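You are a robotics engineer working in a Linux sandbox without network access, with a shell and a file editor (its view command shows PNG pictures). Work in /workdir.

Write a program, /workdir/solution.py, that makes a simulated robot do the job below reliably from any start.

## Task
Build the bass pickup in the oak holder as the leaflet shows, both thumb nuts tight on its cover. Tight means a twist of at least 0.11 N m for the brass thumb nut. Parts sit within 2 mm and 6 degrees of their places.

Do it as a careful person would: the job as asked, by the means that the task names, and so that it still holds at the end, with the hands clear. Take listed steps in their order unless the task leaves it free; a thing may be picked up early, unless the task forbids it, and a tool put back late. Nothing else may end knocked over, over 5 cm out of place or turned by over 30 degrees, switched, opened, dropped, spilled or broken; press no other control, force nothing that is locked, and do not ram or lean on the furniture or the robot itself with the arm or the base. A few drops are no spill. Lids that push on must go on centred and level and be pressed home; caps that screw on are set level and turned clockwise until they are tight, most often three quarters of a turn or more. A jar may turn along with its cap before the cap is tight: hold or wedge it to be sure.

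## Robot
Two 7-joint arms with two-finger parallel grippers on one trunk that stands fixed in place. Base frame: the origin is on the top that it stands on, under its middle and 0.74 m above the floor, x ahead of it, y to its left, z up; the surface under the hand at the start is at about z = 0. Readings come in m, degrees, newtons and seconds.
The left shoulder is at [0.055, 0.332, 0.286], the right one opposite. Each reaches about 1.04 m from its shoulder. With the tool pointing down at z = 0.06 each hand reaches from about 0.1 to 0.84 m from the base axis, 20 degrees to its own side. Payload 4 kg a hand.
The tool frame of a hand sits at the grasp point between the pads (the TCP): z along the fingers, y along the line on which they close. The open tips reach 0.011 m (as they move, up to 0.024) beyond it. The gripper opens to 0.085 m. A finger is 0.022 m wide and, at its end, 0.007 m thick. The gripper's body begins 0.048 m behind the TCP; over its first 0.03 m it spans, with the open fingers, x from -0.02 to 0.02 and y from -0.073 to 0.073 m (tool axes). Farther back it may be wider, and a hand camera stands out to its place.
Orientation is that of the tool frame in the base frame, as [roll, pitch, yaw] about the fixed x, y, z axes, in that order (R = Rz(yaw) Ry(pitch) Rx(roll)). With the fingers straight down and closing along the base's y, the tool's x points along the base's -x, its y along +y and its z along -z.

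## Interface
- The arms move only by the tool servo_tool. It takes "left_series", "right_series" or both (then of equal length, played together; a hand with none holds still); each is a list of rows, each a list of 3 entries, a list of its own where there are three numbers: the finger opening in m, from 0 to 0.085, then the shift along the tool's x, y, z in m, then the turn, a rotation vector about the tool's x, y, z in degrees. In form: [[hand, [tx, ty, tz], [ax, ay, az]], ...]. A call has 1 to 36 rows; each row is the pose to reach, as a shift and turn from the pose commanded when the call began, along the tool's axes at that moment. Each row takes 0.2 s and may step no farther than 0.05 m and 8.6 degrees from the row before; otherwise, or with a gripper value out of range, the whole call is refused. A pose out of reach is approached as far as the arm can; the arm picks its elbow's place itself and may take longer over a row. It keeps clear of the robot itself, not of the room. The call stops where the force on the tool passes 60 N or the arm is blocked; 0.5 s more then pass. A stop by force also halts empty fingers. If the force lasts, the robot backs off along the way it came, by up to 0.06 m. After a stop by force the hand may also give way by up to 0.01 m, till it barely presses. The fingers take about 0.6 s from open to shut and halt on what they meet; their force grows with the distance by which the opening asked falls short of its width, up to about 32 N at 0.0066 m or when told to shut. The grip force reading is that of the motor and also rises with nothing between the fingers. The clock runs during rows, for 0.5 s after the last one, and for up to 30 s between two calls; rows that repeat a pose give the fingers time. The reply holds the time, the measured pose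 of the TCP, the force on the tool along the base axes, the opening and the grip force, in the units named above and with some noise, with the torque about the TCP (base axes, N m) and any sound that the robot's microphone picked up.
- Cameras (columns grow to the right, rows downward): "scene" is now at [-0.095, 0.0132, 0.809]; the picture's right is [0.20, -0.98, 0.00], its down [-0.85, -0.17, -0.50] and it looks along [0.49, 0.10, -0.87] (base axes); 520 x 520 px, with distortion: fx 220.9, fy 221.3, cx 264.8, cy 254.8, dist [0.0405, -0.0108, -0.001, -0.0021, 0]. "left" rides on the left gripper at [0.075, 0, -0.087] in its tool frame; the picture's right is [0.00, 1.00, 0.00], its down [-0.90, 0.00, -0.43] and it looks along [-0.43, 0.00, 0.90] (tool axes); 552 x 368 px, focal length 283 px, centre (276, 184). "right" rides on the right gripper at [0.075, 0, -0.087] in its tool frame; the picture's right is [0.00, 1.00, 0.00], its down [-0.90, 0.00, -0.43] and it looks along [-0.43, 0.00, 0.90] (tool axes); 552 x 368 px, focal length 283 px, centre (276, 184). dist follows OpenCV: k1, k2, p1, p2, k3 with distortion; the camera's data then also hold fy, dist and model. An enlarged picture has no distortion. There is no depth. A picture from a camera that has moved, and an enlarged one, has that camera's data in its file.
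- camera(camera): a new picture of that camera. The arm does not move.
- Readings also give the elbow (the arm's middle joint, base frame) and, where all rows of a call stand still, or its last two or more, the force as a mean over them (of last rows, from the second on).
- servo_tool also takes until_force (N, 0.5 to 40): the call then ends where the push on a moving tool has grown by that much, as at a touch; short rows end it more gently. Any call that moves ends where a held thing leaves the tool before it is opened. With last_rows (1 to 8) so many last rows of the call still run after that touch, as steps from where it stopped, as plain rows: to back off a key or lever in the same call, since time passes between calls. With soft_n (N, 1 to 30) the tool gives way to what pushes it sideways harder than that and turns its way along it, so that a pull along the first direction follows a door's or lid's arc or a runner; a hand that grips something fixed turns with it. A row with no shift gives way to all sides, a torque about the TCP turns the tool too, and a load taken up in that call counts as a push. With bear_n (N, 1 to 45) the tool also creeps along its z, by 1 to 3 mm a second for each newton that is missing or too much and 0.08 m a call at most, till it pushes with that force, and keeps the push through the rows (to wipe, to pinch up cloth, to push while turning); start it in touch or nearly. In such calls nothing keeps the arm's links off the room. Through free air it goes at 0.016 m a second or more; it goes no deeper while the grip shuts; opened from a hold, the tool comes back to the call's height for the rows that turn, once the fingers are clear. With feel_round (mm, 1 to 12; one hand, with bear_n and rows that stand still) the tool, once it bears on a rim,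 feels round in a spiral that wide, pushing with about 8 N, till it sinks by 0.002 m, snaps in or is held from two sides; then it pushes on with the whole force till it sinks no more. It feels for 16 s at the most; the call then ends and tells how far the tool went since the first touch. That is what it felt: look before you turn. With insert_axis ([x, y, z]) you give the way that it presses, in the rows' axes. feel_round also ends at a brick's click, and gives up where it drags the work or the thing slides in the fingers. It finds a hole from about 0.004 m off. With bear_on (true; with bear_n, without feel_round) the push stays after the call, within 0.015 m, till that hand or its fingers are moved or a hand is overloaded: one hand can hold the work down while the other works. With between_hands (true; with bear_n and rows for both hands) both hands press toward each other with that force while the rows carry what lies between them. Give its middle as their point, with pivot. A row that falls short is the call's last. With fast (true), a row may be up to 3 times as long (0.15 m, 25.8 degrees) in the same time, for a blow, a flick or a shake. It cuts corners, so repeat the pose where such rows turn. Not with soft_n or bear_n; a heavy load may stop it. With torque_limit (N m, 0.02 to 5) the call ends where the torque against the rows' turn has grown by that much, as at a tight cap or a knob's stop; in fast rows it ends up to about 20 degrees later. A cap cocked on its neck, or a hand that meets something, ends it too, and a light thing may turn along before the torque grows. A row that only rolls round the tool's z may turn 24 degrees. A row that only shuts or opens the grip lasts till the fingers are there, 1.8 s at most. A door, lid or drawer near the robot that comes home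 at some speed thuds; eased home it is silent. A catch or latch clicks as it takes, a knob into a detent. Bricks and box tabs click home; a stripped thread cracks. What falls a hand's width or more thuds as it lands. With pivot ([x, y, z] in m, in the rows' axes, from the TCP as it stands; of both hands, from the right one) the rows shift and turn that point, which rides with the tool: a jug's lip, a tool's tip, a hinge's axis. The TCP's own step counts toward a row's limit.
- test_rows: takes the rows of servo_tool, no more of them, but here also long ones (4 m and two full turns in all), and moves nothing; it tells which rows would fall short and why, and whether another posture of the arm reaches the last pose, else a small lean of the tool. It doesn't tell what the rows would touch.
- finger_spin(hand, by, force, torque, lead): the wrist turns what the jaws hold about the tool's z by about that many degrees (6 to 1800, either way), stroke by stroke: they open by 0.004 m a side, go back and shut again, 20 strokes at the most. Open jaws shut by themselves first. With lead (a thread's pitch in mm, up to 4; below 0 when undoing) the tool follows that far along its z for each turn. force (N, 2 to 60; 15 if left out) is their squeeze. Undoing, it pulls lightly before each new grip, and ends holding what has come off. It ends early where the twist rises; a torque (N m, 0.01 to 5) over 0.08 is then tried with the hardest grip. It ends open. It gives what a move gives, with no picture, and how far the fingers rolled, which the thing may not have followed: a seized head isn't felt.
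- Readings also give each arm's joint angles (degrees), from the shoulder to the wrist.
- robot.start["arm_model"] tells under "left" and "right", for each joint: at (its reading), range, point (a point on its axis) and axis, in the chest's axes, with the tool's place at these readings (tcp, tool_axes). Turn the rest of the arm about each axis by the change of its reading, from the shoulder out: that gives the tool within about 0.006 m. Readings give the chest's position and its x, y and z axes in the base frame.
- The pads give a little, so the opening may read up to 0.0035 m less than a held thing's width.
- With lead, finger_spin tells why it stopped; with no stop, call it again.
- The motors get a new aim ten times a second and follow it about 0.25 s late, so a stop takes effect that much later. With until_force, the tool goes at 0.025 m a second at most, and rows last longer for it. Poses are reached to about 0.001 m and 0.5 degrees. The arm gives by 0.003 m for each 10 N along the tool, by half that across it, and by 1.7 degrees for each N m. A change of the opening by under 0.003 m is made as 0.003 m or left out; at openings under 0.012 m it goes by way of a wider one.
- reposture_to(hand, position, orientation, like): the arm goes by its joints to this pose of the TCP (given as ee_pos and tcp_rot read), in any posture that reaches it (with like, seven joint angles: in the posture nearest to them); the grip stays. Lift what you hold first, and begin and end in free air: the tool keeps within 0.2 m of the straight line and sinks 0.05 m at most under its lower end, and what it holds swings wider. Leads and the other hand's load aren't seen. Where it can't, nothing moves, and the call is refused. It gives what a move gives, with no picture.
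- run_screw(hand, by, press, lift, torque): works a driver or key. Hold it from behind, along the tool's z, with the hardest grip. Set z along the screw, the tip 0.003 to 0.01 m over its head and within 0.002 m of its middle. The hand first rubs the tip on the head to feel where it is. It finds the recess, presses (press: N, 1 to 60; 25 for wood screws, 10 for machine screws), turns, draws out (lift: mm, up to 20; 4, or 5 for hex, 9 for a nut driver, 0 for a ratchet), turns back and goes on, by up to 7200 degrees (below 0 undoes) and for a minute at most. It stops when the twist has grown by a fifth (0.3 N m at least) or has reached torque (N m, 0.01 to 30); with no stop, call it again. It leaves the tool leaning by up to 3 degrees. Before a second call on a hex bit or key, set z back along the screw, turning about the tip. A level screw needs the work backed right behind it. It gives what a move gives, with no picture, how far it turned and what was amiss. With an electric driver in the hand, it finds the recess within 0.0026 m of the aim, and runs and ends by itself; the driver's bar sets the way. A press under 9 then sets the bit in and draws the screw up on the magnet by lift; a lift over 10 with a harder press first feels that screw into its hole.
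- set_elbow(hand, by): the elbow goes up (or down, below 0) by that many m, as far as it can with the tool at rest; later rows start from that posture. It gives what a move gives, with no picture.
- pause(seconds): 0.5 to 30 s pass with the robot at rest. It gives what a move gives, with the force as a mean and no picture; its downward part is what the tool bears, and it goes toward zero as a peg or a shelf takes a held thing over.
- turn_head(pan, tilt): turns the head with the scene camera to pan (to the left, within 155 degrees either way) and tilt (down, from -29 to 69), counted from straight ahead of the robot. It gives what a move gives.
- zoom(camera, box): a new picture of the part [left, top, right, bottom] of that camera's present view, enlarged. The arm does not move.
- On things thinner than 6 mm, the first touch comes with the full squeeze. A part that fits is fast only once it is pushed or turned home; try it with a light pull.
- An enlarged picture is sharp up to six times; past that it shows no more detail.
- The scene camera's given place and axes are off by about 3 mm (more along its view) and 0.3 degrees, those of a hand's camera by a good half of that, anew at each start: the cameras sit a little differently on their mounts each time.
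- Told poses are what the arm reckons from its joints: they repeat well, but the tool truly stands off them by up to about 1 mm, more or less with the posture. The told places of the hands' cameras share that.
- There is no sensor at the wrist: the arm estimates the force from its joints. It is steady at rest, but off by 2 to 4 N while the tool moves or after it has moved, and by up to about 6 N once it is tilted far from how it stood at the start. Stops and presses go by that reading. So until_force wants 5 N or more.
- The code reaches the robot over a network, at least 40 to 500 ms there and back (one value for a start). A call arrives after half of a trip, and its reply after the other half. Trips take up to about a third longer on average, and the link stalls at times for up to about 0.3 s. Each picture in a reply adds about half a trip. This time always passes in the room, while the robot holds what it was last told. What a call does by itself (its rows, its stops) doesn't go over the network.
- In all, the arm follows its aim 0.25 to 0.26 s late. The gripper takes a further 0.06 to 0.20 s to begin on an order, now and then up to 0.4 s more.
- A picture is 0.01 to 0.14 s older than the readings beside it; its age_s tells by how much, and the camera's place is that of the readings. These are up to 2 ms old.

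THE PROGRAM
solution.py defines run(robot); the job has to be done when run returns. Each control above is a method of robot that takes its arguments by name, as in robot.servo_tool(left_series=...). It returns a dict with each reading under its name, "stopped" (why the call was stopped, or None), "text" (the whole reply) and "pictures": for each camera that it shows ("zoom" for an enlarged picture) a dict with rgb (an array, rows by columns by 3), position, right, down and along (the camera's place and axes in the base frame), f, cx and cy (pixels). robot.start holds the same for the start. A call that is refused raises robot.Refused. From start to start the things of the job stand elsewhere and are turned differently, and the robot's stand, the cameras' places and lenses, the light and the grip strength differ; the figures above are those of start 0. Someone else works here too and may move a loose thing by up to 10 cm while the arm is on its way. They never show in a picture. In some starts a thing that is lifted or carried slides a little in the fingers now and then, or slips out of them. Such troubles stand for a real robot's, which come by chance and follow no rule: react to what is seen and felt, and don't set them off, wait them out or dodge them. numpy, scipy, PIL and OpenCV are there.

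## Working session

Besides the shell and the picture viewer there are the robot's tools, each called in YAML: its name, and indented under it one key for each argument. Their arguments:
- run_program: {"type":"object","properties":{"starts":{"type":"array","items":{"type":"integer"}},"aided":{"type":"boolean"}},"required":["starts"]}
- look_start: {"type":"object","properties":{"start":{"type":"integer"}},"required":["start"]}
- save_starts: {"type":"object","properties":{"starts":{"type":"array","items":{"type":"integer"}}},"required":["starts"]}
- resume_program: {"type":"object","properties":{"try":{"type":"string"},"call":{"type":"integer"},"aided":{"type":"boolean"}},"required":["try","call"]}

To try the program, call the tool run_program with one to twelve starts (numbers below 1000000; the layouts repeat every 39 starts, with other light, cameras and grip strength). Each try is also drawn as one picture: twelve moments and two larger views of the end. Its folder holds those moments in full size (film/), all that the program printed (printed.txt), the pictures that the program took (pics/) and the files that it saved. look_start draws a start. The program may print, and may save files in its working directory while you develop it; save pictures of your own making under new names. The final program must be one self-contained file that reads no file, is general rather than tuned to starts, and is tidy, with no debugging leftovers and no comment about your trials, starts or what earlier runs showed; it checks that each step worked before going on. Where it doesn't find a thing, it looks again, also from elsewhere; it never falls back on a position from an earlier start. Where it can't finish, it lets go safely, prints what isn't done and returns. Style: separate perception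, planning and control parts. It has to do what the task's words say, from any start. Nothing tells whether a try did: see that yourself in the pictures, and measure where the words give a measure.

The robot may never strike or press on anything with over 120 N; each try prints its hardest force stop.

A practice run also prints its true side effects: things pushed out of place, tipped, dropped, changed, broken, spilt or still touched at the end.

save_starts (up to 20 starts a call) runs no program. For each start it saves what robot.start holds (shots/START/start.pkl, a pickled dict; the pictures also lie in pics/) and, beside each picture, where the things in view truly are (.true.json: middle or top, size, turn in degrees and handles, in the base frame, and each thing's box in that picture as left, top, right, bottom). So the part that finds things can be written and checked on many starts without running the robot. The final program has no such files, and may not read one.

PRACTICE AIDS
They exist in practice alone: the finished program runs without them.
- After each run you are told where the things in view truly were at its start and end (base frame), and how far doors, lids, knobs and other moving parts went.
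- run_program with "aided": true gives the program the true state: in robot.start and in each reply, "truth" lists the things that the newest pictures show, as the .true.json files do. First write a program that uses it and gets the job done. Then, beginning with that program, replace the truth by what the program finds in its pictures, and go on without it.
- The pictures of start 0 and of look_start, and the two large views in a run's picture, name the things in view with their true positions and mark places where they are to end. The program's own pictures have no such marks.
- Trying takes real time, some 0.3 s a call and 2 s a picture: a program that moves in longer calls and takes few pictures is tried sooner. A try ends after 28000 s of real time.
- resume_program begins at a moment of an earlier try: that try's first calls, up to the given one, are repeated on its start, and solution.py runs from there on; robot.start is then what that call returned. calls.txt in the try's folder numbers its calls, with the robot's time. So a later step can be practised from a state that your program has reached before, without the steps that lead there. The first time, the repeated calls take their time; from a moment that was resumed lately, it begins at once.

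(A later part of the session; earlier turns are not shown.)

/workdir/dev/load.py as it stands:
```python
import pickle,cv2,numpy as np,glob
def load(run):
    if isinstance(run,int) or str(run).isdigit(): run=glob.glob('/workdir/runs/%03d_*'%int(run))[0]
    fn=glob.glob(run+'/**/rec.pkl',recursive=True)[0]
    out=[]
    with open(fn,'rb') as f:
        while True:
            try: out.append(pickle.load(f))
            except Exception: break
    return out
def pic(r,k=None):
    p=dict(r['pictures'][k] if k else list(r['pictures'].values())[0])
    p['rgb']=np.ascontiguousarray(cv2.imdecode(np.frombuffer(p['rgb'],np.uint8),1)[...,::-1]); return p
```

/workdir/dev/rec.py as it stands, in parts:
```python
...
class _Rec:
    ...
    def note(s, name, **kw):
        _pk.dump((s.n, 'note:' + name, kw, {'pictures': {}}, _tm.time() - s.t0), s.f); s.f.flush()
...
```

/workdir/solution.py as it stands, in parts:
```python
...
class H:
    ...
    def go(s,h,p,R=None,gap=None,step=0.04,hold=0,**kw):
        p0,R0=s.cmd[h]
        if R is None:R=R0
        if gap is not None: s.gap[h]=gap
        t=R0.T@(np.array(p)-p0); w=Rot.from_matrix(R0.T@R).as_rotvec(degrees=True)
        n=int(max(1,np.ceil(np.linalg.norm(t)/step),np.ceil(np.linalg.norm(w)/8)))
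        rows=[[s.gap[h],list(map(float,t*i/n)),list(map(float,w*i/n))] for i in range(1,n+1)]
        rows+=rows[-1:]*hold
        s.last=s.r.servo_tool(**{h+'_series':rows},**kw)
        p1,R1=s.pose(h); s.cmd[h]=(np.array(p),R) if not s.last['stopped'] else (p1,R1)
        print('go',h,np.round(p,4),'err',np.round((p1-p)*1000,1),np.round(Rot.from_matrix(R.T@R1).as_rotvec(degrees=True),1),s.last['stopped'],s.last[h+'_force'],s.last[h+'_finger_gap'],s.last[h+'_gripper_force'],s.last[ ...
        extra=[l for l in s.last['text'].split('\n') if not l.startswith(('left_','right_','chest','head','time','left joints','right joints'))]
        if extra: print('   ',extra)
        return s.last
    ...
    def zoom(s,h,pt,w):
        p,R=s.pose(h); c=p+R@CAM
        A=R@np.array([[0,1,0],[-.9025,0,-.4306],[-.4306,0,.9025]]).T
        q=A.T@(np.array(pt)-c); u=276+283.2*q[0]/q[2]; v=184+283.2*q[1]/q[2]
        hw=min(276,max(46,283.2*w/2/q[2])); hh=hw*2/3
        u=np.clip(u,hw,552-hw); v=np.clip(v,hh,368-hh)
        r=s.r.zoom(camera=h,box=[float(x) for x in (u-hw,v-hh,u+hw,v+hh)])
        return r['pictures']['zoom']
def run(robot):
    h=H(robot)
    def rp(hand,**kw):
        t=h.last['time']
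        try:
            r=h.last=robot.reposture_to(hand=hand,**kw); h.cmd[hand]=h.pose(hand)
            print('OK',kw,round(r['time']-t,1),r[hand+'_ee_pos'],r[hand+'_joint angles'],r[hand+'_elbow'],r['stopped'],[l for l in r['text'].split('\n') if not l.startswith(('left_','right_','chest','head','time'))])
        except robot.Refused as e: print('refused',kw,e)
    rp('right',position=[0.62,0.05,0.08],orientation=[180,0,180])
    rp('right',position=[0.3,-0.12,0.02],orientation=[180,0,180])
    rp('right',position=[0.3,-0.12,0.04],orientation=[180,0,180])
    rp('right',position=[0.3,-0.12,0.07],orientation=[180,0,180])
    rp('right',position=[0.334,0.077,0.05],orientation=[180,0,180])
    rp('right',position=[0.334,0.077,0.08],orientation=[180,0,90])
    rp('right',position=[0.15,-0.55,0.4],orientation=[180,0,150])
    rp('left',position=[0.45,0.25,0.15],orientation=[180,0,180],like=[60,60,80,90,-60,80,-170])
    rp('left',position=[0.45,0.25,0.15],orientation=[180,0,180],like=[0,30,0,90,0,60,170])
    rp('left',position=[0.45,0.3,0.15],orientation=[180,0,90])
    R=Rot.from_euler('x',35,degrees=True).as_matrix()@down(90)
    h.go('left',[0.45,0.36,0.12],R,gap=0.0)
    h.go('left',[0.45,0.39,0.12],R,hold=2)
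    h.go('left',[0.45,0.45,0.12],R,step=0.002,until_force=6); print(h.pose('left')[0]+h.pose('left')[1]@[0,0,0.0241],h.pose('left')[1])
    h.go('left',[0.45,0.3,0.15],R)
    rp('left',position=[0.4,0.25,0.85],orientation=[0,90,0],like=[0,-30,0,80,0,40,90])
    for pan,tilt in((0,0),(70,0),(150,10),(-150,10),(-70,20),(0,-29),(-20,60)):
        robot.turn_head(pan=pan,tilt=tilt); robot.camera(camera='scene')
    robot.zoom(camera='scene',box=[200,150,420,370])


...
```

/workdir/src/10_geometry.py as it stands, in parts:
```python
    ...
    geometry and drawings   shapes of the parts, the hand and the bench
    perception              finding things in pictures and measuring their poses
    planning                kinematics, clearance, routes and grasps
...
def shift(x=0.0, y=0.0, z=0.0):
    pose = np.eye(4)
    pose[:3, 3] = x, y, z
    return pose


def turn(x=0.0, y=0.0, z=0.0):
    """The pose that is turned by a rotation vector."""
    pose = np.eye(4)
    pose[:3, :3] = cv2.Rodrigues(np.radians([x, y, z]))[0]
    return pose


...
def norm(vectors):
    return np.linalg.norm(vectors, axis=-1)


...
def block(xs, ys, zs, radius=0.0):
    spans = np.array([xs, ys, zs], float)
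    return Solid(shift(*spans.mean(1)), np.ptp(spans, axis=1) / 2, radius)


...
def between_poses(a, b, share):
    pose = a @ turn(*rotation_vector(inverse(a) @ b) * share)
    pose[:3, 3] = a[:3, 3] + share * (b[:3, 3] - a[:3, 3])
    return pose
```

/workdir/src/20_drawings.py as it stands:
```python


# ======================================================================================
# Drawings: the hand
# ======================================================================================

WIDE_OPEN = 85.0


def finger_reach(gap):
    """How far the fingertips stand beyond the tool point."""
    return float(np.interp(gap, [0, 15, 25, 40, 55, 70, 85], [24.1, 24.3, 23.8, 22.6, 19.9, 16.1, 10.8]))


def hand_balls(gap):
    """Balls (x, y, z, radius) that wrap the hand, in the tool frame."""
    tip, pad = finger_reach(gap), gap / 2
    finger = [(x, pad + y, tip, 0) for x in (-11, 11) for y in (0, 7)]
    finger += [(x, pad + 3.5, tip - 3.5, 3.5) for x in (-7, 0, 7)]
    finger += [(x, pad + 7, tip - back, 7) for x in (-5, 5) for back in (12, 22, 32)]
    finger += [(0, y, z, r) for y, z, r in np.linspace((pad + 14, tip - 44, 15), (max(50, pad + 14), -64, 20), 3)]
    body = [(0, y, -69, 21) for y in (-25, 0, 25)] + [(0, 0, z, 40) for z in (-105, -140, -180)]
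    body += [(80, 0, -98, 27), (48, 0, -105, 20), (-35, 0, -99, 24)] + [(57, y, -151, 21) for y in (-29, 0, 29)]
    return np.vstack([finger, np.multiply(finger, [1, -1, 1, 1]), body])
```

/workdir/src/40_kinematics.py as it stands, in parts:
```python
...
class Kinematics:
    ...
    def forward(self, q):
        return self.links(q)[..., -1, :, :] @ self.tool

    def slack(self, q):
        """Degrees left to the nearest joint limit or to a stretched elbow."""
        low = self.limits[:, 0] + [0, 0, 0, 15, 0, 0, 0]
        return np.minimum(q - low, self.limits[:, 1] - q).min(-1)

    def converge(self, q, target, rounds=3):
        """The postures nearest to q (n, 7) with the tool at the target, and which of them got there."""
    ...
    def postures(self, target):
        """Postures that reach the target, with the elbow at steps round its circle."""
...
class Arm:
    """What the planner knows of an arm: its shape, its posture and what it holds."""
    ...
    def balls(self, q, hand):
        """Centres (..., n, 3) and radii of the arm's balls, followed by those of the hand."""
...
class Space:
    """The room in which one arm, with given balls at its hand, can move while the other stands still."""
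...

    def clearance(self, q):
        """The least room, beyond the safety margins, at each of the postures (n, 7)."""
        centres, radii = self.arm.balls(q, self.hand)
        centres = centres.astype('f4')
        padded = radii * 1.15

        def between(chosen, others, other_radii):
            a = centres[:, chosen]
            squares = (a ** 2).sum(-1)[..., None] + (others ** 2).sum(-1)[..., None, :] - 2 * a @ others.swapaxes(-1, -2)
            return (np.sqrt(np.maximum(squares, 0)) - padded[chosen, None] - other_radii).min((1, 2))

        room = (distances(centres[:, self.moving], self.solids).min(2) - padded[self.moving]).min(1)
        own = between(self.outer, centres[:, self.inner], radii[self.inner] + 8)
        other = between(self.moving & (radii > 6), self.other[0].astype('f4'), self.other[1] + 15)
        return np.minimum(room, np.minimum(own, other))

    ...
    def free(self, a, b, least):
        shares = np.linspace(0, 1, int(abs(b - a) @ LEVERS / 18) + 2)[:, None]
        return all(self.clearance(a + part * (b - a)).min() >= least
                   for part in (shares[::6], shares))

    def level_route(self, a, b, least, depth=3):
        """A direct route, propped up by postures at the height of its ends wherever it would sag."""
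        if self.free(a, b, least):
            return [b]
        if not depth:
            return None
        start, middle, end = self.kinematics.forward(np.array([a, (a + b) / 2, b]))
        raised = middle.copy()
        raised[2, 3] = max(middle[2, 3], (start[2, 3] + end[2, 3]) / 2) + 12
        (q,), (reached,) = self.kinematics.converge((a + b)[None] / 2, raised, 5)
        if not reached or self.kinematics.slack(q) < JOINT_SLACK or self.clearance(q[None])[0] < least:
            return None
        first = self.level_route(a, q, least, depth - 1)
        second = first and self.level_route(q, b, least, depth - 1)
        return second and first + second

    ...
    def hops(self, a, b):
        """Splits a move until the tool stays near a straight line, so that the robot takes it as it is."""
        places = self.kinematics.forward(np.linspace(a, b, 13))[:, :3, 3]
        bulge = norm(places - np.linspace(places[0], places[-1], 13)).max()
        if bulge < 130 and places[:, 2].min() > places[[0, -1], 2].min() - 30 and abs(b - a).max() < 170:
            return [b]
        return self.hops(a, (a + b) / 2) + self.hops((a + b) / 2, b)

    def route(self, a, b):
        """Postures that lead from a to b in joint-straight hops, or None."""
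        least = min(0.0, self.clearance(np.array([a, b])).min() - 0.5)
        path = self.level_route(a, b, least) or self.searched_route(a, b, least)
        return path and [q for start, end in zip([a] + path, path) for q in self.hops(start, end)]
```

View /workdir/runs/008_start0/film.png

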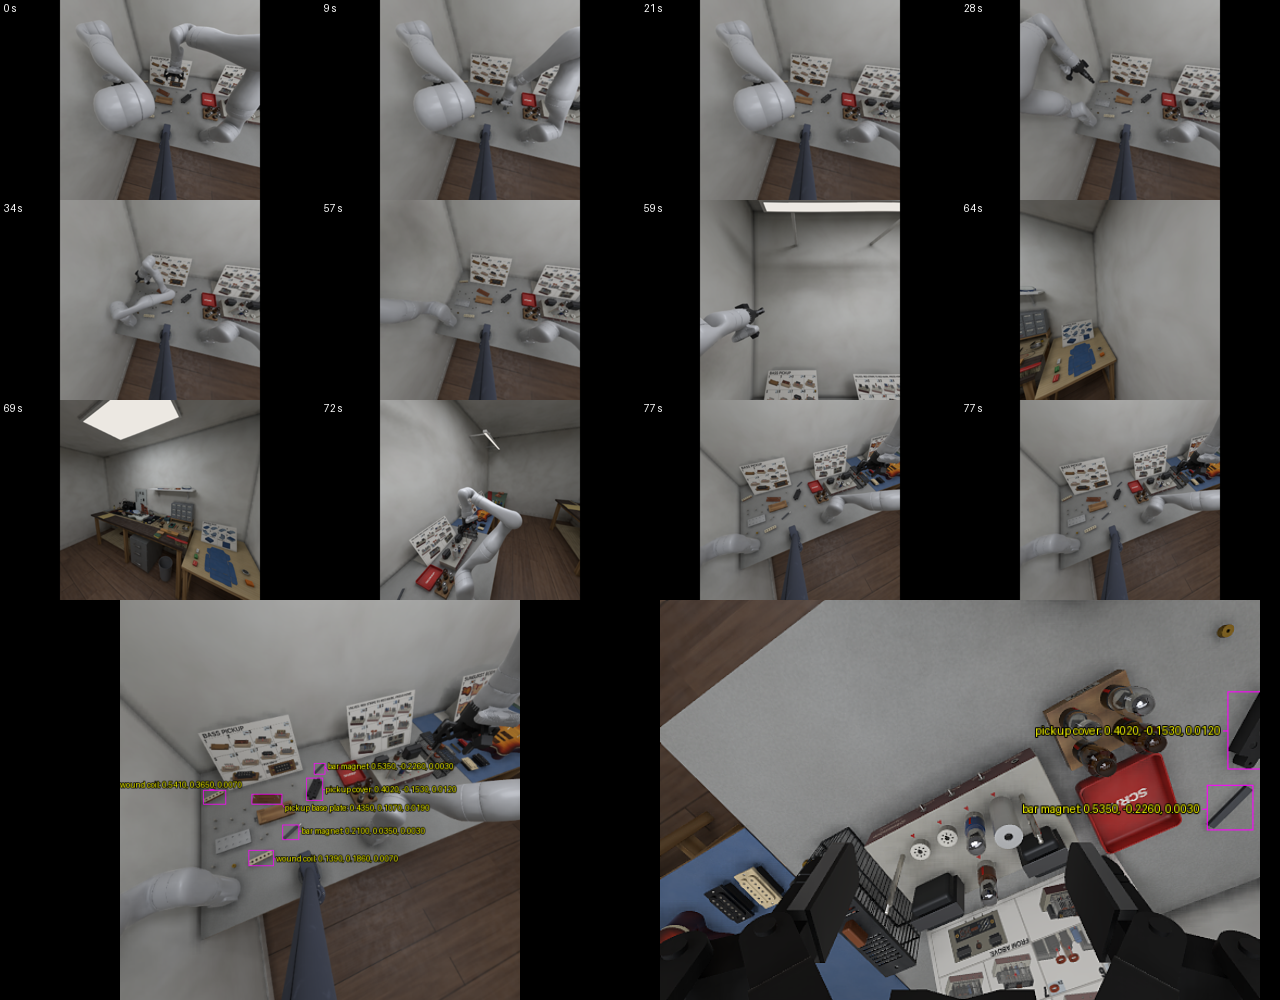

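```bash
cd /workdir; ls shots/5/pics; python3 - <<'E'
import json,glob
d=json.load(open(glob.glob('shots/5/pics/*scene.true.json')[0]))
print(json.dumps(d)[:1500])
import collections
c=collections.Counter()
for f in glob.glob('shots/*/pics/*.true.json'):
    d=json.load(open(f))
    for t in (d if isinstance(d,list) else d.get('things',[])): c[t['name']]+=1
print(c)
E
```

```text
000_left.json
000_left.png
000_left.true.json
000_right.json
000_right.png
000_right.true.json
000_scene.json
000_scene.png
000_scene.true.json
{"time_s": 0.0, "things": [{"name": "pickup base plate", "centre": [0.219, -0.183, 0.019], "size": [0.148, 0.052, 0.038], "yaw": 12.0, "tilt": 0, "foot_top_z": [0.0, 0.038], "box": [330, 264, 349, 305]}, {"name": "bar magnet", "centre": [0.251, -0.069, 0.003], "size": [0.087, 0.015, 0.007], "yaw": -108.0, "tilt": 0, "foot_top_z": [0.0, 0.007], "box": [299, 263, 321, 277]}, {"name": "wound coil", "centre": [0.163, 0.13, 0.007], "size": [0.102, 0.023, 0.014], "yaw": -104.0, "tilt": 0, "foot_top_z": [0.0, 0.014], "box": [245, 273, 266, 288]}, {"name": "bar magnet", "centre": [0.45, 0.171, 0.003], "size": [0.087, 0.015, 0.007], "yaw": -99.0, "tilt": 0, "foot_top_z": [0.0, 0.007], "box": [252, 211, 272, 221]}, {"name": "wound coil", "centre": [0.392, 0.282, 0.007], "size": [0.102, 0.023, 0.014], "yaw": 57.0, "tilt": 0, "foot_top_z": [0.0, 0.014]}, {"name": "steel pole", "centre": [0.433, 0.095, 0.01], "size": [0.01, 0.01, 0.019], "yaw": 156.0, "tilt": 0, "foot_top_z": [0.0, 0.019]}, {"name": "steel pole", "centre": [0.482, 0.291, 0.01], "size": [0.01, 0.01, 0.019], "yaw": 71.0, "tilt": 0, "foot_top_z": [0.0, 0.019]}, {"name": "steel pole", "centre": [0.211, 0.199, 0.01], "size": [0.01, 0.01, 0.019], "yaw": 21.0, "tilt": 0, "foot_top_z": [0.0, 0.019]}, {"name":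 "steel pole", "centre": [0.148, 0.338, 0.01], "size": [0.01, 0.01, 0.019], "yaw": -86.0, "tilt": 0, "foot_top_z": [0.0, 0.019]}, {"name": "steel pole", "centre": [0.395, 0.064, 0.01], "size": [0.01, 0.01, 0.019], "yaw": -120
Counter({'steel pole': 846, 'bar magnet': 234, 'wound coil': 222, 'brass thumb nut': 135, 'pickup base plate': 117, 'pickup cover': 114, 'burnt valve': 60, 'pole block': 54, 'pickup leaflet': 42, 'output valve': 36, 'scrap tray': 12})
```

```bash
cd /workdir; python3 - <<'E'
s=open('src/40_kinematics.py').read()
s=s.replace('''    def clearance(self, q):
        """The least room, beyond the safety margins, at each of the postures (n, 7)."""
''','''    def clearance(self, q):
        return self.gaps(q).min(1)

    def gaps(self, q):
        """For postures (n, 7): the room beyond the safety margins to each solid, to the arm itself and to the other."""
''')
s=s.replace('''.min(2) - padded[self.moving]).min(1)''',''' - padded[self.moving, None]).min(1)''')
s=s.replace("return np.minimum(room, np.minimum(own, other))","return np.c_[room, own, other]")
s=s.replace('''        return all(self.clearance(a + part * (b - a)).min() >= least
                   for part in (shares[::6], shares))''','''        return all((self.gaps(a + part * (b - a)) >= least).all() for part in (shares[::6], shares))''')
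s=s.replace("or self.clearance(q[None])[0] < least:","or (self.gaps(q[None]) < least).any():")
s=s.replace("least = min(0.0, self.clearance(np.array([a, b])).min() - 0.5)","least = np.minimum(0, self.gaps(np.array([a, b])).min(0) - 0.5)")
open('src/40_kinematics.py','w').write(s)
E
cat > dev/survey0.py <<'E'

def told_pose(position, angles):
    pose = shift(*np.multiply(position, 1000))
    pose[:3, :3] = Rotation.from_euler('xyz', angles, degrees=True).as_matrix()
    return pose
def proj(p,P):
    P=np.asarray(P)/1000-p['position'];a=P@p['right'];b=P@p['down'];c=np.maximum(P@p['along'],1e-3);x=a/c;y=b/c
    if 'dist' in p:
        k1,k2,p1,p2,k3=p['dist'];r=np.minimum(x*x+y*y,4);g=1+k1*r+k2*r*r+k3*r**3
        x,y=x*g+2*p1*x*y+p2*(r+2*x*x),y*g+p1*(r+2*y*y)+2*p2*x*y
    return np.stack([p['cx']+p['f']*x,p['cy']+p.get('fy',p['f'])*y],-1)
def run(robot):
    st=robot.start
    chest=shift(*np.multiply(st['chest position'],1000)); chest[:3,:3]=np.array(st['chest axes']).T
    A={h:Arm(h,st['arm_model'][h],chest) for h in('left','right')}
    B=3000; t=[0]
    def go(h,o,q):
        a=A[h];c,r=a.balls(a.q,hand_balls(85))
        solids=[block((-220,20),(-45,45),(0,900)),block((-B,B),(max(440,(c[:,1]+r).max()+10),B),(-B,B)),block((max(450,(c[:,0]+r).max()+10),B),(-B,B),(-B,B)),block((130,B),(-B,B),(-B,210)),block((-B,B),(-B,B),(-B,100)),block((-B,B),(-B,B),(1200,B)),block((-B,-650),(-B,B),(-B,B))]
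        sp=Space(a,hand_balls(85),solids,A[o],A[o].q)
        if q.ndim==2:
            Q=a.kinematics.postures(q);Q=Q[sp.clearance(Q)>0];q=Q[norm(Q-a.q).argmin()]
        for w in sp.route(a.q,q):
            T=a.kinematics.forward(w)
            r=robot.reposture_to(hand=h,position=(T[:3,3]/1000).tolist(),orientation=Rotation.from_matrix(T[:3,:3]).as_euler('xyz',degrees=True).tolist(),like=w.tolist())
            q1=np.array(r[h+'_joint angles'])
            print(h,'dq',abs(w-a.q).max().round(),'dt',round(r['time']-t[0],1),'err',(q1-w).round(1),r['stopped'],[l for l in r['text'].split('\n') if 'lean' in l or 'press' in l]); t[0]=r['time']; a.q=q1
    go('left','right',A['left'].rest); go('right','left',A['right'].rest)
    p=robot.camera(camera='scene')['pictures']['scene']
    X,Y=np.meshgrid(np.arange(200,450,3.),np.arange(-150,800,3.),indexing='ij')
    uv=(proj(p,np.stack([X,Y,X*0+18],-1))-.5).astype('f4');im=np.log(cv2.remap(p['rgb'],uv[...,0],uv[...,1],1)+5.)
    im-=np.median(im.reshape(-1,3),0)
    m=((im[...,0]-im[...,2]>0.45)&(im[...,0]>-0.45)&(im[...,0]-im[...,1]<0.5)).astype('f4')
    s=cv2.blur(m,(57,23))-0.7*cv2.blur(m,(75,41));i,j=np.unravel_index(s.argmax(),s.shape);hx,hy=X[i,j],Y[i,j]
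    print('holder',hx,hy,s.max()); robot.note('holder',x=hx,y=hy)
    for x0,x1 in((-20,250),(200,440),(390,650)):
        for y0,y1 in((hy-390,hy+30),(hy-30,hy+385)):
            uv=proj(p,[[x,y,z] for x in(x0,x1) for y in(y0,y1) for z in(0,30)]);c=(uv.min(0)+uv.max(0))/2;w=max(44,np.ptp(uv,axis=0).max()/2);c=c.clip(w,520-w)
            robot.zoom(camera='scene',box=[float(v) for v in (*(c-w),*(c+w))])
    if abs(st['left_ee_pos'][0]-0.2071)<2e-4:
        for pos in((-60,-330,720),(60,-330,330)):
            go('right','left',shift(*pos)@turn(x=-90)@turn(z=-90)@turn(y=10))
            robot.camera(camera='right')
E
cat src/10_geometry.py src/20_drawings.py src/40_kinematics.py dev/survey0.py dev/rec.py > solution.py
```

```text
(no output)
```

run_program:
  starts: [0,1,2,3]
  aided: true

```text
start 0: the program ran to its end; ended at 28 s after 15 calls; force stops 0; side effects: none; picture: runs/009_start0/film.png
truly, at the start (base frame, m): pickup base plate middle [0.435, 0.107, 0.019], turned -110.0 degrees; bar magnet middle [0.21, 0.035, 0.003], turned -63.0 degrees; wound coil middle [0.139, 0.186, 0.007], turned -84.0 degrees; bar magnet middle [0.535, -0.226, 0.003], turned 123.0 degrees; wound coil middle [0.541, 0.365, 0.007], turned -73.0 degrees; steel pole middle [0.353, 0.367, 0.01], turned 124.0 degrees; steel pole middle [0.229, -0.016, 0.005], turned -155.0 degrees; steel pole middle [0.407, 0.223, 0.01], turned 45.0 degrees; steel pole middle [0.224, 0.171, 0.01], turned 97.0 degrees; steel pole middle [0.469, -0.044, 0.01], turned -91.0 degrees; steel pole middle [0.394, 0.364, 0.01], turned -124.0 degrees; steel pole middle [0.329, 0.238, 0.01], turned 164.0 degrees; steel pole middle [0.239, 0.141, 0.01], turned 56.0 degrees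; steel pole middle [0.173, 0.38, 0.01], turned -134.0 degrees; steel pole middle [0.373, 0.29, 0.01], turned 69.0 degrees; pickup cover middle [0.402, -0.153, 0.012], turned -40.0 degrees
truly, at the end (base frame, m): pickup base plate middle [0.435, 0.107, 0.019], turned -110.0 degrees; bar magnet middle [0.21, 0.035, 0.003], turned -63.0 degrees; wound coil middle [0.139, 0.186, 0.007], turned -84.0 degrees; bar magnet middle [0.535, -0.226, 0.003], turned 123.0 degrees; wound coil middle [0.541, 0.365, 0.007], turned -73.0 degrees; steel pole middle [0.353, 0.367, 0.01], turned 124.0 degrees; steel pole middle [0.229, -0.016, 0.005], turned -155.0 degrees; steel pole middle [0.407, 0.223, 0.01], turned 45.0 degrees; steel pole middle [0.224, 0.171, 0.01], turned 97.0 degrees; steel pole middle [0.469, -0.044, 0.01], turned -91.0 degrees; steel pole middle [0.394, 0.364, 0.01], turned -124.0 degrees; steel pole middle [0.329, 0.238, 0.01], turned 164.0 degrees; steel pole middle [0.239, 0.141, 0.01], turned 56.0 degrees; steel pole middle [0.173, 0.38, 0.01], turned -134.0 degrees; steel pole middle [0.373, 0.29, 0.01], turned 69.0 degrees; pickup cover middle [0.402, -0.153, 0.012], turned -40.0 degrees
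left dq 69.0 dt 4.3 err [ 0.3  0.1  0.1 -0.1  0.3  0.   0. ] None []
left dq 68.0 dt 4.3 err [ 0.7  0.  -0.6  0.   1.7  0.  -1.1] None []
right dq 27.0 dt 2.5 err [ 1.7 -0.   2.2 -0.1 -0.6  0.1  0.7] None []
right dq 27.0 dt 2.2 err [-1.1 -0.1 -0.8  0.2 -0.3 -0.2  0.4] None []
right dq 13.0 dt 1.6 err [ 0.3  0.1  0.1 -0.1  0.2  0.2 -0.3] None []
right dq 66.0 dt 6.2 err [ 53.1  16.7 -43.7  -1.1  96.   39.8 -38.1] None []
holder 323.0 78.0 0.67619747
right dq 68.0 dt 6.5 err [ 0.9  1.  -1.3 -0.1  1.6  1.4 -1.1] None []
Traceback (most recent call last):
  File "solution.py", line 464, in run
    _run(REC)
    ~~~~^^^^^
  File "solution.py", line 430, in run
    go('right','left',shift(*pos)@turn(x=-90)@turn(z=-90)@turn(y=10))
    ~~^^^^^^^^^^^^^^^^^^^^^^^^^^^^^^^^^^^^^^^^^^^^^^^^^^^^^^^^^^^^^^^
  File "solution.py", line 410, in go
    Q=a.kinematics.postures(q);Q=Q[sp.clearance(Q)>0];q=Q[norm(Q-a.q).argmin()]
                                                          ~~~~~~~~~~~~~~~~~~^^
ValueError: attempt to get argmin of an empty sequence

real time 10 cpu 1

start 1: the program ran to its end; ended at 23 s after 14 calls; force stops 0; side effects: none; picture: runs/009_start1/film.png
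truly, at the start (base frame, m): pickup base plate middle [0.118, -0.078, 0.019], turned 90.0 degrees; bar magnet middle [0.474, -0.067, 0.003], turned -96.0 degrees; wound coil middle [0.444, 0.084, 0.007], turned 32.0 degrees; bar magnet middle [0.532, -0.18, 0.003], turned -107.0 degrees; wound coil middle [0.415, 0.235, 0.007], turned -102.0 degrees; steel pole middle [0.462, 0.247, 0.01], turned 123.0 degrees; steel pole middle [0.263, 0.081, 0.01], turned 129.0 degrees; steel pole middle [0.503, 0.331, 0.01], turned 3.0 degrees; steel pole middle [0.258, 0.135, 0.01], turned 126.0 degrees; steel pole middle [0.346, 0.302, 0.01], turned 114.0 degrees; steel pole middle [0.291, -0.031, 0.01], turned -112.0 degrees; steel pole middle [0.179, 0.046, 0.01], turned -135.0 degrees; steel pole middle [0.353, 0.238, 0.01], turned 151.0 degrees; pickup cover middle [0.298, -0.138, 0.012], turned -112.0 degrees; brass thumb nut middle [0.19, 0.387, 0.006], turned 122.0 degrees; brass thumb nut middle [0.336, -0.246, 0.006], turned 12.0 degrees
truly, at the end (base frame, m): pickup base plate middle [0.118, -0.078, 0.019], turned 90.0 degrees; bar magnet middle [0.474, -0.067, 0.003], turned -96.0 degrees; wound coil middle [0.444, 0.084, 0.007], turned 32.0 degrees; bar magnet middle [0.532, -0.18, 0.003], turned -107.0 degrees; wound coil middle [0.415, 0.235, 0.007], turned -102.0 degrees; steel pole middle [0.462, 0.247, 0.01], turned 123.0 degrees; steel pole middle [0.263, 0.081, 0.01], turned 129.0 degrees; steel pole middle [0.503, 0.331, 0.01], turned 3.0 degrees; steel pole middle [0.258, 0.135, 0.01], turned 126.0 degrees; steel pole middle [0.346, 0.302, 0.01], turned 114.0 degrees; steel pole middle [0.291, -0.031, 0.01], turned -112.0 degrees; steel pole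 middle [0.179, 0.046, 0.01], turned -135.0 degrees; steel pole middle [0.353, 0.238, 0.01], turned 151.0 degrees; pickup cover middle [0.298, -0.138, 0.012], turned -112.0 degrees; brass thumb nut middle [0.19, 0.387, 0.006], turned 122.0 degrees
left dq 27.0 dt 2.3 err [ 0.2  0.2 -0.  -0.1  0.2 -0.  -0.3] None []
left dq 54.0 dt 3.5 err [ 0.5 -0.1  0.   0.1  0.4 -0.1 -0.5] None []
left dq 54.0 dt 3.6 err [ 0.5 -0.1 -0.5  0.   1.3 -0.1 -0.9] None []
right dq 34.0 dt 2.6 err [ 1.6 -0.2  1.7  0.1 -0.2 -0.2  0. ] None []
right dq 18.0 dt 1.8 err [ 3.5  0.2  2.7 -0.3  0.8  0.6 -0.5] None []
right dq 33.0 dt 2.5 err [-0.2  0.1 -0.  -0.1 -0.2  0.1 -0. ] None []
right dq 41.0 dt 5.3 err [ 53.1  16.6 -43.8  -1.   96.   39.9 -37.9] None []
holder 326.0 78.0 0.69021106
real time 9 cpu 1

start 2: the program ran to its end; ended at 22 s after 12 calls; force stops 0; side effects: none; picture: runs/009_start2/film.png
truly, at the start (base frame, m): pickup base plate middle [0.436, -0.105, 0.019], turned 111.0 degrees; bar magnet middle [0.448, 0.124, 0.003], turned 164.0 degrees; wound coil middle [0.426, 0.051, 0.007], turned 156.0 degrees; bar magnet middle [0.48, -0.255, 0.003], turned 18.0 degrees; wound coil middle [0.48, 0.373, 0.007], turned -138.0 degrees; steel pole middle [0.423, 0.253, 0.01], turned -176.0 degrees; steel pole middle [0.336, 0.315, 0.01], turned 94.0 degrees; steel pole middle [0.19, 0.232, 0.01], turned -170.0 degrees; steel pole middle [0.381, 0.188, 0.01], turned 85.0 degrees; steel pole middle [0.246, 0.101, 0.01], turned -161.0 degrees; steel pole middle [0.451, 0.142, 0.005], turned 162.0 degrees; steel pole middle [0.249, 0.07, 0.01], turned -102.0 degrees; steel pole middle [0.368, 0.327, 0.01], turned 39.0 degrees; steel pole middle [0.337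, 0.219, 0.01], turned -156.0 degrees; pickup cover middle [0.245, -0.157, 0.012], turned -102.0 degrees; brass thumb nut middle [0.21, 0.128, 0.006], turned 141.0 degrees
truly, at the end (base frame, m): pickup base plate middle [0.436, -0.105, 0.019], turned 111.0 degrees; bar magnet middle [0.448, 0.124, 0.003], turned 164.0 degrees; wound coil middle [0.426, 0.051, 0.007], turned 156.0 degrees; bar magnet middle [0.48, -0.255, 0.003], turned 18.0 degrees; wound coil middle [0.48, 0.373, 0.007], turned -138.0 degrees; steel pole middle [0.423, 0.253, 0.01], turned -176.0 degrees; steel pole middle [0.336, 0.315, 0.01], turned 94.0 degrees; steel pole middle [0.19, 0.232, 0.01], turned -170.0 degrees; steel pole middle [0.381, 0.188, 0.01], turned 85.0 degrees; steel pole middle [0.246, 0.101, 0.01], turned -161.0 degrees; steel pole middle [0.451, 0.142, 0.005], turned 162.0 degrees; steel pole middle [0.249, 0.07, 0.01], turned -102.0 degrees; steel pole middle [0.368, 0.327, 0.01], turned 39.0 degrees; steel pole middle [0.337, 0.219, 0.01], turned -156.0 degrees; pickup cover middle [0.245, -0.157, 0.012], turned -102.0 degrees; brass thumb nut middle [0.21, 0.128, 0.006], turned 141.0 degrees
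left dq 69.0 dt 4.2 err [ 0.8  0.2 -0.  -0.   0.8 -0.1 -0.6] None []
left dq 70.0 dt 4.5 err [ 15.6   6.  -21.9   0.8  44.3  14.1 -33.6] stopped (left hand): the arm was blocked (upper arm on something outside); the commanded pose is now the measured one ['the left upper arm leant on something, up to 39 N', 'hardest press of base, trunk or arm so far: 36 N']
right dq 57.0 dt 3.7 err [-0.1  0.1  0.1 -0.2 -0.2  0.3  0.4] None ['hardest press of base, trunk or arm so far: 36 N']
right dq 5.0 dt 1.1 err [ 0.4  0.1  0.3 -0.   0.1  0.1 -0. ] None ['hardest press of base, trunk or arm so far: 36 N']
right dq 73.0 dt 7.5 err [ -77.7   26.4   53.6    1.2 -123.7   60.5   30.3] None ['hardest press of base, trunk or arm so far: 36 N']
holder 326.0 75.0 0.6842245
real time 8 cpu 1

start 3: the program ran to its end; ended at 29 s after 15 calls; force stops 0; side effects: none; picture: runs/009_start3/film.png
truly, at the start (base frame, m): pickup base plate middle [0.133, 0.059, 0.019], turned -133.0 degrees; bar magnet middle [0.438, 0.047, 0.003], turned 22.0 degrees; wound coil middle [0.388, 0.427, 0.007], turned -87.0 degrees; bar magnet middle [0.429, -0.058, 0.003], turned 37.0 degrees; wound coil middle [0.481, 0.467, 0.007], turned -55.0 degrees; steel pole middle [0.438, 0.198, 0.01], turned 177.0 degrees; steel pole middle [0.369, 0.304, 0.01], turned 143.0 degrees; steel pole middle [0.333, 0.379, 0.01], turned -7.0 degrees; steel pole middle [0.395, 0.118, 0.01], turned -77.0 degrees; steel pole middle [0.325, 0.321, 0.01], turned 144.0 degrees; steel pole middle [0.277, 0.123, 0.01], turned 152.0 degrees; pickup cover middle [0.307, -0.034, 0.012], turned -83.0 degrees; brass thumb nut middle [0.399, 0.255, 0.006], turned -177.0 degrees; pole block middle [0.259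, 0.392, 0.006], turned -90.0 degrees; pickup leaflet middle [0.618, 0.177, 0.133], turned -90.0 degrees; burnt valve middle [0.296, -0.251, 0.063], turned -105.0 degrees
truly, at the end (base frame, m): pickup base plate middle [0.133, 0.059, 0.019], turned -133.0 degrees; bar magnet middle [0.438, 0.047, 0.003], turned 22.0 degrees; wound coil middle [0.388, 0.427, 0.007], turned -87.0 degrees; bar magnet middle [0.429, -0.058, 0.003], turned 37.0 degrees; wound coil middle [0.481, 0.467, 0.007], turned -55.0 degrees; steel pole middle [0.438, 0.198, 0.01], turned 177.0 degrees; steel pole middle [0.284, 0.489, 0.01], turned -82.0 degrees; steel pole middle [0.369, 0.304, 0.01], turned 143.0 degrees; steel pole middle [0.333, 0.379, 0.01], turned -7.0 degrees; steel pole middle [0.395, 0.118, 0.01], turned -77.0 degrees; steel pole middle [0.325, 0.321, 0.01], turned 144.0 degrees; pickup cover middle [0.307, -0.034, 0.012], turned -83.0 degrees; brass thumb nut middle [0.399, 0.255, 0.006], turned -177.0 degrees
left dq 38.0 dt 2.9 err [ 3.   0.1  2.8 -0.2  0.2  0.4 -0.1] None []
left dq 9.0 dt 1.4 err [ 0.8  0.1  1.  -0.3 -0.2  0.4  0.1] None []
left dq 47.0 dt 3.4 err [-0.5  0.1 -0.1 -0.2 -0.5  0.3  0.3] None []
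left dq 47.0 dt 5.7 err [ 52.4  16.9 -44.2  -1.6  95.8  40.2 -37.9] None []
right dq 33.0 dt 2.8 err [ 4.2 -0.2  4.9  0.2 -0.8 -0.1  0.5] None []
right dq 21.0 dt 2.0 err [-0.3  0.1 -0.  -0.2 -0.3  0.1  0.3] None []
right dq 15.0 dt 1.7 err [ 0.2  0.   0.3 -0.1 -0.2  0.   0.2] None []
right dq 62.0 dt 6.1 err [ 52.7  16.6 -43.7  -1.1  95.8  39.7 -38.1] None []
holder 335.0 168.0 0.68916464
real time 10 cpu 1
```

```bash
cd /workdir; cat > dev/lib.py <<'E'
import glob as _g,sys,pickle,time
sys.path.insert(0,'/workdir/dev')
from load import *
for _f in sorted(_g.glob('/workdir/src/*.py')): exec(compile(open(_f).read(),_f,'exec'))
np.set_printoptions(precision=1,suppress=True,linewidth=170)
def arms(st):
    chest=shift(*np.multiply(st['chest position'],1000)); chest[:3,:3]=np.array(st['chest axes']).T
    return {h:Arm(h,st['arm_model'][h],chest) for h in('left','right')}
E
cat > /tmp/t4.py <<'E'
exec(open('/workdir/dev/lib.py').read())
for s in range(4):
    L=load(f'/workdir/runs/009_start{s}');st=L[0][3];A=arms(st);prev=st
    for n,name,kw,r,t in L[1:]:
        if name!='reposture_to':continue
        h=kw['hand'];k=A[h].kinematics;a=np.array(prev[h+'_joint angles']);b=np.array(kw['like']);q=np.array(r[h+'_joint angles'])
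        P=k.forward(np.linspace(a,b,41))[:,:3,3]
        bul=norm(P-np.linspace(P[0],P[-1],41)).max()
        print(s,h,'BAD' if abs(q-b).max()>10 else 'ok ',a.round(),b.round(),'bulge %.0f len %.0f sink %.0f over %.0f'%(bul,norm(P[-1]-P[0]),min(P[0,2],P[-1,2])-P[:,2].min(),P[:,2].max()-max(P[0,2],P[-1,2])),P[-1].round())
        if abs(q-b).max()>10 and s in(0,2): print(r['text'][-300:].replace('\n',' | '), kw['orientation'])
        prev=r
E
python3 /tmp/t4.py
```

```text
0 left ok  [ -70.  -35.  -31.  118.  -17.   93. -137.] [-40. -42. -16.  91.  -9.  69. -69.] bulge 47 len 326 sink 0 over 0 [315. 343. 640.]
0 left ok  [-40. -42. -16.  91.  -8.  69. -68.] [-10 -50   0  65   0  45   0] bulge 55 len 438 sink 0 over 0 [  87.  333. 1015.]
0 right ok  [ 47.  23.  -1.  81.   0.  76. 132.] [ 43.   9.  -5.  81.   7.  77. 105.] bulge 4 len 125 sink 0 over 0 [394. -26. 405.]
0 right ok  [ 44.   9.  -2.  81.   7.  77. 106.] [35. -7. -6. 80.  9. 73. 79.] bulge 6 len 151 sink 0 over 0 [402. -83. 545.]
0 right ok  [34. -7. -7. 80.  9. 73. 79.] [ 30. -15.  -6.  78.   8.  69.  66.] bulge 3 len 94 sink 0 over 0 [ 401. -125.  629.]
0 right BAD [ 30. -15.  -6.  78.   8.  69.  66.] [-10 -50   0  65   0  45   0] bulge 103 len 539 sink 0 over 0 [  87. -333. 1015.]
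5, 0.23, -0.37] | right_finger_gap: 0.0852 | right_gripper_force: 0.0 | right_joint angles: [43.1, -33.3, -43.7, 63.9, 96.0, 84.8, -38.1] | right_elbow: [-0.107, -0.4961, 0.635] | chest position: [0.0001, 0.0, 0.2858] | chest axes: [[1.0, 0.0, 0.0], [0.0, 1.0, 0.0], [0.0, 0.0, 1.0]] | head pan, tilt: [11.5, 60.3] [0.01250393348590193, -59.99767396898154, 170.00108954027277]
0 right ok  [ 43. -33. -44.  64.  96.  85. -38.] [111. -60. -46.  94.  45.  78. -57.] bulge 51 len 330 sink 0 over 0 [ -60. -330.  720.]
1 left ok  [ -98.  -28.  -59.  111.  -24.   85. -135.] [ -78.  -27.  -52.  105.  -14.   80. -108.] bulge 3 len 59 sink 0 over 0 [332. 347. 368.]
1 left ok  [ -78.  -26.  -52.  105.  -14.   80. -108.] [-44. -38. -26.  85.  -7.  63. -54.] bulge 44 len 327 sink 0 over 0 [374. 298. 689.]
1 left ok  [-43. -38. -26.  85.  -7.  62. -54.] [-10 -50   0  65   0  45   0] bulge 55 len 435 sink 0 over 0 [  87.  333. 1015.]
1 right ok  [ 46.  27.  -6.  82.   3.  71. 128.] [39.  5. -9. 82.  8. 70. 93.] bulge 11 len 205 sink 0 over 0 [408.  -9. 442.]
1 right ok  [40.  5. -7. 82.  8. 70. 93.] [34. -8. -9. 81.  8. 68. 75.] bulge 4 len 126 sink 0 over 0 [396. -56. 559.]
1 right ok  [38. -8. -6. 81.  9. 68. 74.] [ 18. -29.  -6.  76.   6.  60.  41.] bulge 22 len 270 sink 0 over 0 [ 355. -200.  784.]
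1 right BAD [ 17. -29.  -6.  75.   5.  60.  41.] [-10 -50   0  65   0  45   0] bulge 51 len 378 sink 0 over 0 [  87. -333. 1015.]
2 left ok  [ -89.  -24.  -51.  110.  -18.   86. -139.] [-51. -34. -26.  78.  -8.  71. -69.] bulge 55 len 364 sink 0 over 0 [377. 336. 686.]
2 left BAD [-50. -33. -26.  78.  -8.  71. -70.] [-10 -50   0  65   0  45   0] bulge 63 len 438 sink 0 over 0 [  87.  333. 1015.]
n: [-0.0001, 0.0, 0.2858] | chest axes: [[1.0, 0.0, 0.0], [0.0, 1.0, 0.0], [0.0, 0.0, 1.0]] | head pan, tilt: [5.9, 60.8] | hardest press of base, trunk or arm so far: 36 N | stops so far: 1 | stopped (left hand): the arm was blocked (upper arm on something outside); the commanded pose is now the measured one [-0.008417295815133724, -59.995603150745644, -169.96333415091794]
2 right ok  [ 45.  20.  -0.  83.   0.  76. 134.] [ 34. -10.  -6.  82.   9.  73.  78.] bulge 21 len 277 sink 0 over 0 [ 397. -105.  554.]
2 right ok  [ 34. -10.  -6.  81.   9.  73.  78.] [ 32. -13.  -6.  81.   9.  71.  73.] bulge 0 len 31 sink 0 over 0 [ 398. -118.  583.]
2 right BAD [ 32. -13.  -5.  81.   9.  71.  73.] [-10 -50   0  65   0  45   0] bulge 116 len 575 sink 0 over 0 [  87. -333. 1015.]
right_joint angles: [-87.7, -23.6, 53.6, 66.2, -123.7, 105.5, 30.3] | right_elbow: [0.045, -0.167, 0.6729] | chest position: [-0.0001, 0.0, 0.2858] | chest axes: [[1.0, 0.0, 0.0], [0.0, 1.0, 0.0], [0.0, 0.0, 1.0]] | head pan, tilt: [5.9, 60.8] | hardest press of base, trunk or arm so far: 36 N | stops so far: 1 [-0.009251150994062166, -59.993085008395795, 170.0342642495173]
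3 left ok  [  23.   19.   57.  100.  -17.   70. -141.] [  20.   -3.   31.   93.    5.   74. -103.] bulge 10 len 145 sink 0 over 0 [433. 432. 403.]
3 left ok  [  23.   -2.   34.   93.    6.   74. -103.] [ 19.  -7.  27.  91.   8.  73. -94.] bulge 1 len 44 sink 0 over 0 [437. 431. 447.]
3 left ok  [ 19.  -7.  28.  91.   8.  73. -94.] [  4. -29.  13.  78.   4.  59. -47.] bulge 34 len 311 sink 0 over 0 [386. 443. 754.]
3 left BAD [  4. -28.  13.  78.   4.  59. -47.] [-10 -50   0  65   0  45   0] bulge 41 len 411 sink 0 over 0 [  87.  333. 1015.]
3 right ok  [ 52.  24.   4.  68.  -2.  88. 132.] [44.  6. -0. 71.  5. 84. 98.] bulge 7 len 163 sink 0 over 0 [401. -29. 488.]
3 right ok  [49.  6.  4. 71.  4. 83. 99.] [38. -7. -3. 72.  7. 79. 77.] bulge 4 len 117 sink 0 over 0 [399. -88. 590.]
3 right ok  [38. -7. -3. 72.  7. 79. 78.] [ 29. -16.  -2.  71.   6.  73.  62.] bulge 4 len 112 sink 0 over 0 [ 401. -149.  684.]
3 right BAD [ 30. -16.  -2.  71.   6.  73.  62.] [-10 -50   0  65   0  45   0] bulge 90 len 492 sink 0 over 0 [  87. -333. 1015.]
```

```bash
cd /workdir; cat > /tmp/t4.py <<'E'
exec(open('/workdir/dev/lib.py').read())
for s in range(4):
    L=load(f'/workdir/runs/009_start{s}');st=L[0][3];A=arms(st);prev=st
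    for n,name,kw,r,t in L[1:]:
        if name!='reposture_to':continue
        h=kw['hand'];k=A[h].kinematics;a=np.array(prev[h+'_joint angles']);b=np.array(kw['like']);q=np.array(r[h+'_joint angles'])
        T0,T=k.forward(a),k.forward(b);x=a[None]
        for sh in np.linspace(0,1,30): x,ok=k.converge(x,between_poses(T0,T,sh),2)
        y,ok=k.converge(a[None],T,12)
        print(s,h,'BAD' if abs(q-b).max()>10 else 'ok ','real-like',(q-b).round(),'servo-like',(x[0]-b).round(),'newton-like',(y[0]-b).round())
        prev=r
E
python3 /tmp/t4.py
```

```text
0 left ok  real-like [ 0.  0.  0. -0.  0.  0.  0.] servo-like [ 14.   3.  -2.  -0.  14.  -0. -14.] newton-like [ 20.   4.  -3.  -0.  21.   0. -20.]
0 left ok  real-like [ 1.  0. -1.  0.  2.  0. -1.] servo-like [  8.   1.  -7.  -0.  18.   1. -11.] newton-like [  9.   1.  -8.  -0.  21.   2. -13.]
0 right ok  real-like [ 2. -0.  2. -0. -1.  0.  1.] servo-like [ 7. -0.  9.  0. -2. -0.  1.] newton-like [ 8. -0.  9.  0. -2. -0.  2.]
0 right ok  real-like [-1. -0. -1.  0. -0. -0.  0.] servo-like [ 6. -0.  5.  0.  1.  0. -1.] newton-like [ 6. -0.  4.  0.  1.  0. -1.]
0 right ok  real-like [ 0.  0.  0. -0.  0.  0. -0.] servo-like [ 0.  0.  0.  0.  0.  0. -0.] newton-like [ 0.  0.  0.  0.  0.  0. -0.]
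0 right BAD real-like [ 53.  17. -44.  -1.  96.  40. -38.] servo-like [-3. -0.  3.  0. -7.  0.  4.] newton-like [ -6.   0.   5.   0. -14.   1.   9.]
0 right ok  real-like [ 1.  1. -1. -0.  2.  1. -1.] servo-like [ 3.  3. -3. -0.  4.  4. -4.] newton-like [-1. -1.  1.  0. -1. -1.  1.]
1 left ok  real-like [ 0.  0. -0. -0.  0. -0. -0.] servo-like [ 0.  0.  0. -0.  0. -0. -0.] newton-like [ 1.  1.  0.  0.  1. -0. -1.]
1 left ok  real-like [ 0. -0.  0.  0.  0. -0. -1.] servo-like [ 8.  2. -1. -0. 10. -0. -8.] newton-like [ 7.  2. -1. -0.  9. -0. -7.]
1 left ok  real-like [ 0. -0. -0.  0.  1. -0. -1.] servo-like [ 6.  0. -5. -0. 13.  1. -8.] newton-like [ 4.  0. -4. -0. 11.  0. -6.]
1 right ok  real-like [ 2. -0.  2.  0. -0. -0.  0.] servo-like [ 8. -0.  9.  0. -1. -0.  1.] newton-like [ 6. -0.  6.  0. -1. -0.  1.]
1 right ok  real-like [ 3.  0.  3. -0.  1.  1. -1.] servo-like [ 4. -0.  3.  0.  1.  0. -1.] newton-like [ 3.  0.  3.  0.  1.  0. -1.]
1 right ok  real-like [-0.  0. -0. -0. -0.  0. -0.] servo-like [ 2.  0.  0.  0.  2.  0. -2.] newton-like [ 0.  0.  0.  0.  0.  0. -0.]
1 right BAD real-like [ 53.  17. -44.  -1.  96.  40. -38.] servo-like [-1. -0.  1.  0. -2.  0.  1.] newton-like [-0. -0.  0.  0. -1.  0.  0.]
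2 left ok  real-like [ 1.  0. -0. -0.  1. -0. -1.] servo-like [10.  3. -1. -0. 10. -0. -8.] newton-like [11.  3. -1. -0. 11. -0. -9.]
2 left BAD real-like [ 16.   6. -22.   1.  44.  14. -34.] servo-like [  7.   0.  -6.  -0.  16.   1. -10.] newton-like [ 5.  0. -4. -0. 11.  0. -7.]
2 right ok  real-like [-0.  0.  0. -0. -0.  0.  0.] servo-like [ 8. -0.  6.  0.  2.  0. -2.] newton-like [-4. -0. -3. -0. -1. -0.  1.]
2 right ok  real-like [ 0.  0.  0. -0.  0.  0. -0.] servo-like [ 0.  0.  0.  0.  0.  0. -0.] newton-like [ 0.  0.  0.  0.  0.  0. -0.]
2 right BAD real-like [ -78.   26.   54.    1. -124.   60.   30.] servo-like [ -5.  -0.   4.   0. -11.   0.   6.] newton-like [-13.   1.  11.   0. -30.   4.  18.]
3 left ok  real-like [ 3.  0.  3. -0.  0.  0. -0.] servo-like [17. -1. 16.  0.  2.  0. -2.] newton-like [24. -2. 22.  0.  3.  0. -3.]
3 left ok  real-like [ 1.  0.  1. -0. -0.  0.  0.] servo-like [ 7. -1.  5.  0.  1.  0. -1.] newton-like [ 7. -1.  5.  0.  1.  0. -1.]
3 left ok  real-like [-0.  0. -0. -0. -0.  0.  0.] servo-like [ 26.  -3.   1.   0.  27.   5. -19.] newton-like [ 44.  -6.   1.  -0.  45.  14. -31.]
3 left BAD real-like [ 52.  17. -44.  -2.  96.  40. -38.] servo-like [ 11.   1. -10.  -0.  26.   3. -16.] newton-like [ 19.   3. -16.  -0.  42.   7. -25.]
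3 right ok  real-like [ 4. -0.  5.  0. -1. -0.  0.] servo-like [10. -0. 12.  0. -2. -0.  1.] newton-like [ 9. -0. 11.  0. -2. -0.  1.]
3 right ok  real-like [-0.  0. -0. -0. -0.  0.  0.] servo-like [ 9. -0.  7.  0.  2.  0. -2.] newton-like [10. -0.  8.  0.  2.  0. -2.]
3 right ok  real-like [ 0.  0.  0. -0. -0.  0.  0.] servo-like [ 3. -0.  1.  0.  1.  0. -1.] newton-like [ 2. -0.  1.  0.  1.  0. -1.]
3 right BAD real-like [ 53.  17. -44.  -1.  96.  40. -38.] servo-like [-2. -0.  2.  0. -6.  0.  3.] newton-like [-2. -0.  2.  0. -5.  0.  3.]
```

```bash
cd /workdir; cat > dev/hops.py <<'E'

def run(robot):
    st=robot.start
    chest=shift(*np.multiply(st['chest position'],1000)); chest[:3,:3]=np.array(st['chest axes']).T
    A={h:Arm(h,st['arm_model'][h],chest) for h in('left','right')}
    B=3000; rng=np.random.default_rng(int(st['left_ee_pos'][0]*1e4))
    h,o='right','left';a=A[h]
    solids=[block((-220,20),(-45,45),(0,900)),block((-B,B),(100,B),(-B,B)),block((620,B),(-B,B),(-B,B)),block((130,B),(-B,B),(-B,290)),block((-B,B),(-B,B),(-B,100)),block((-B,B),(-B,B),(1200,B)),block((-B,-650),(-B,B),(-B,B))]
    sp=Space(a,hand_balls(85),solids,A[o],A[o].q)
    n=0
    while n<150:
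        w=(a.q+rng.normal(0,rng.uniform(10,45),7)*[1,.6,1,.6,1,.7,1.5])
        if a.kinematics.slack(w)<4 or abs(w[1])>80 or sp.clearance(w[None])[0]<0: continue
        if not sp.free(a.q,w,np.minimum(0,sp.gaps(a.q[None])[0]-.5)) or len(sp.hops(a.q,w))>1: continue
        T=a.kinematics.forward(w); n+=1
        try: r=robot.reposture_to(hand=h,position=(T[:3,3]/1000).tolist(),orientation=Rotation.from_matrix(T[:3,:3]).as_euler('xyz',degrees=True).tolist(),like=w.tolist())
        except robot.Refused as e:
            robot.note('ref',a=a.q,w=w,why=str(e)); continue
        a.q=np.array(r[h+'_joint angles'])
E
cat src/10_geometry.py src/20_drawings.py src/40_kinematics.py dev/hops.py dev/rec.py > solution.py
```

```text
(no output)
```

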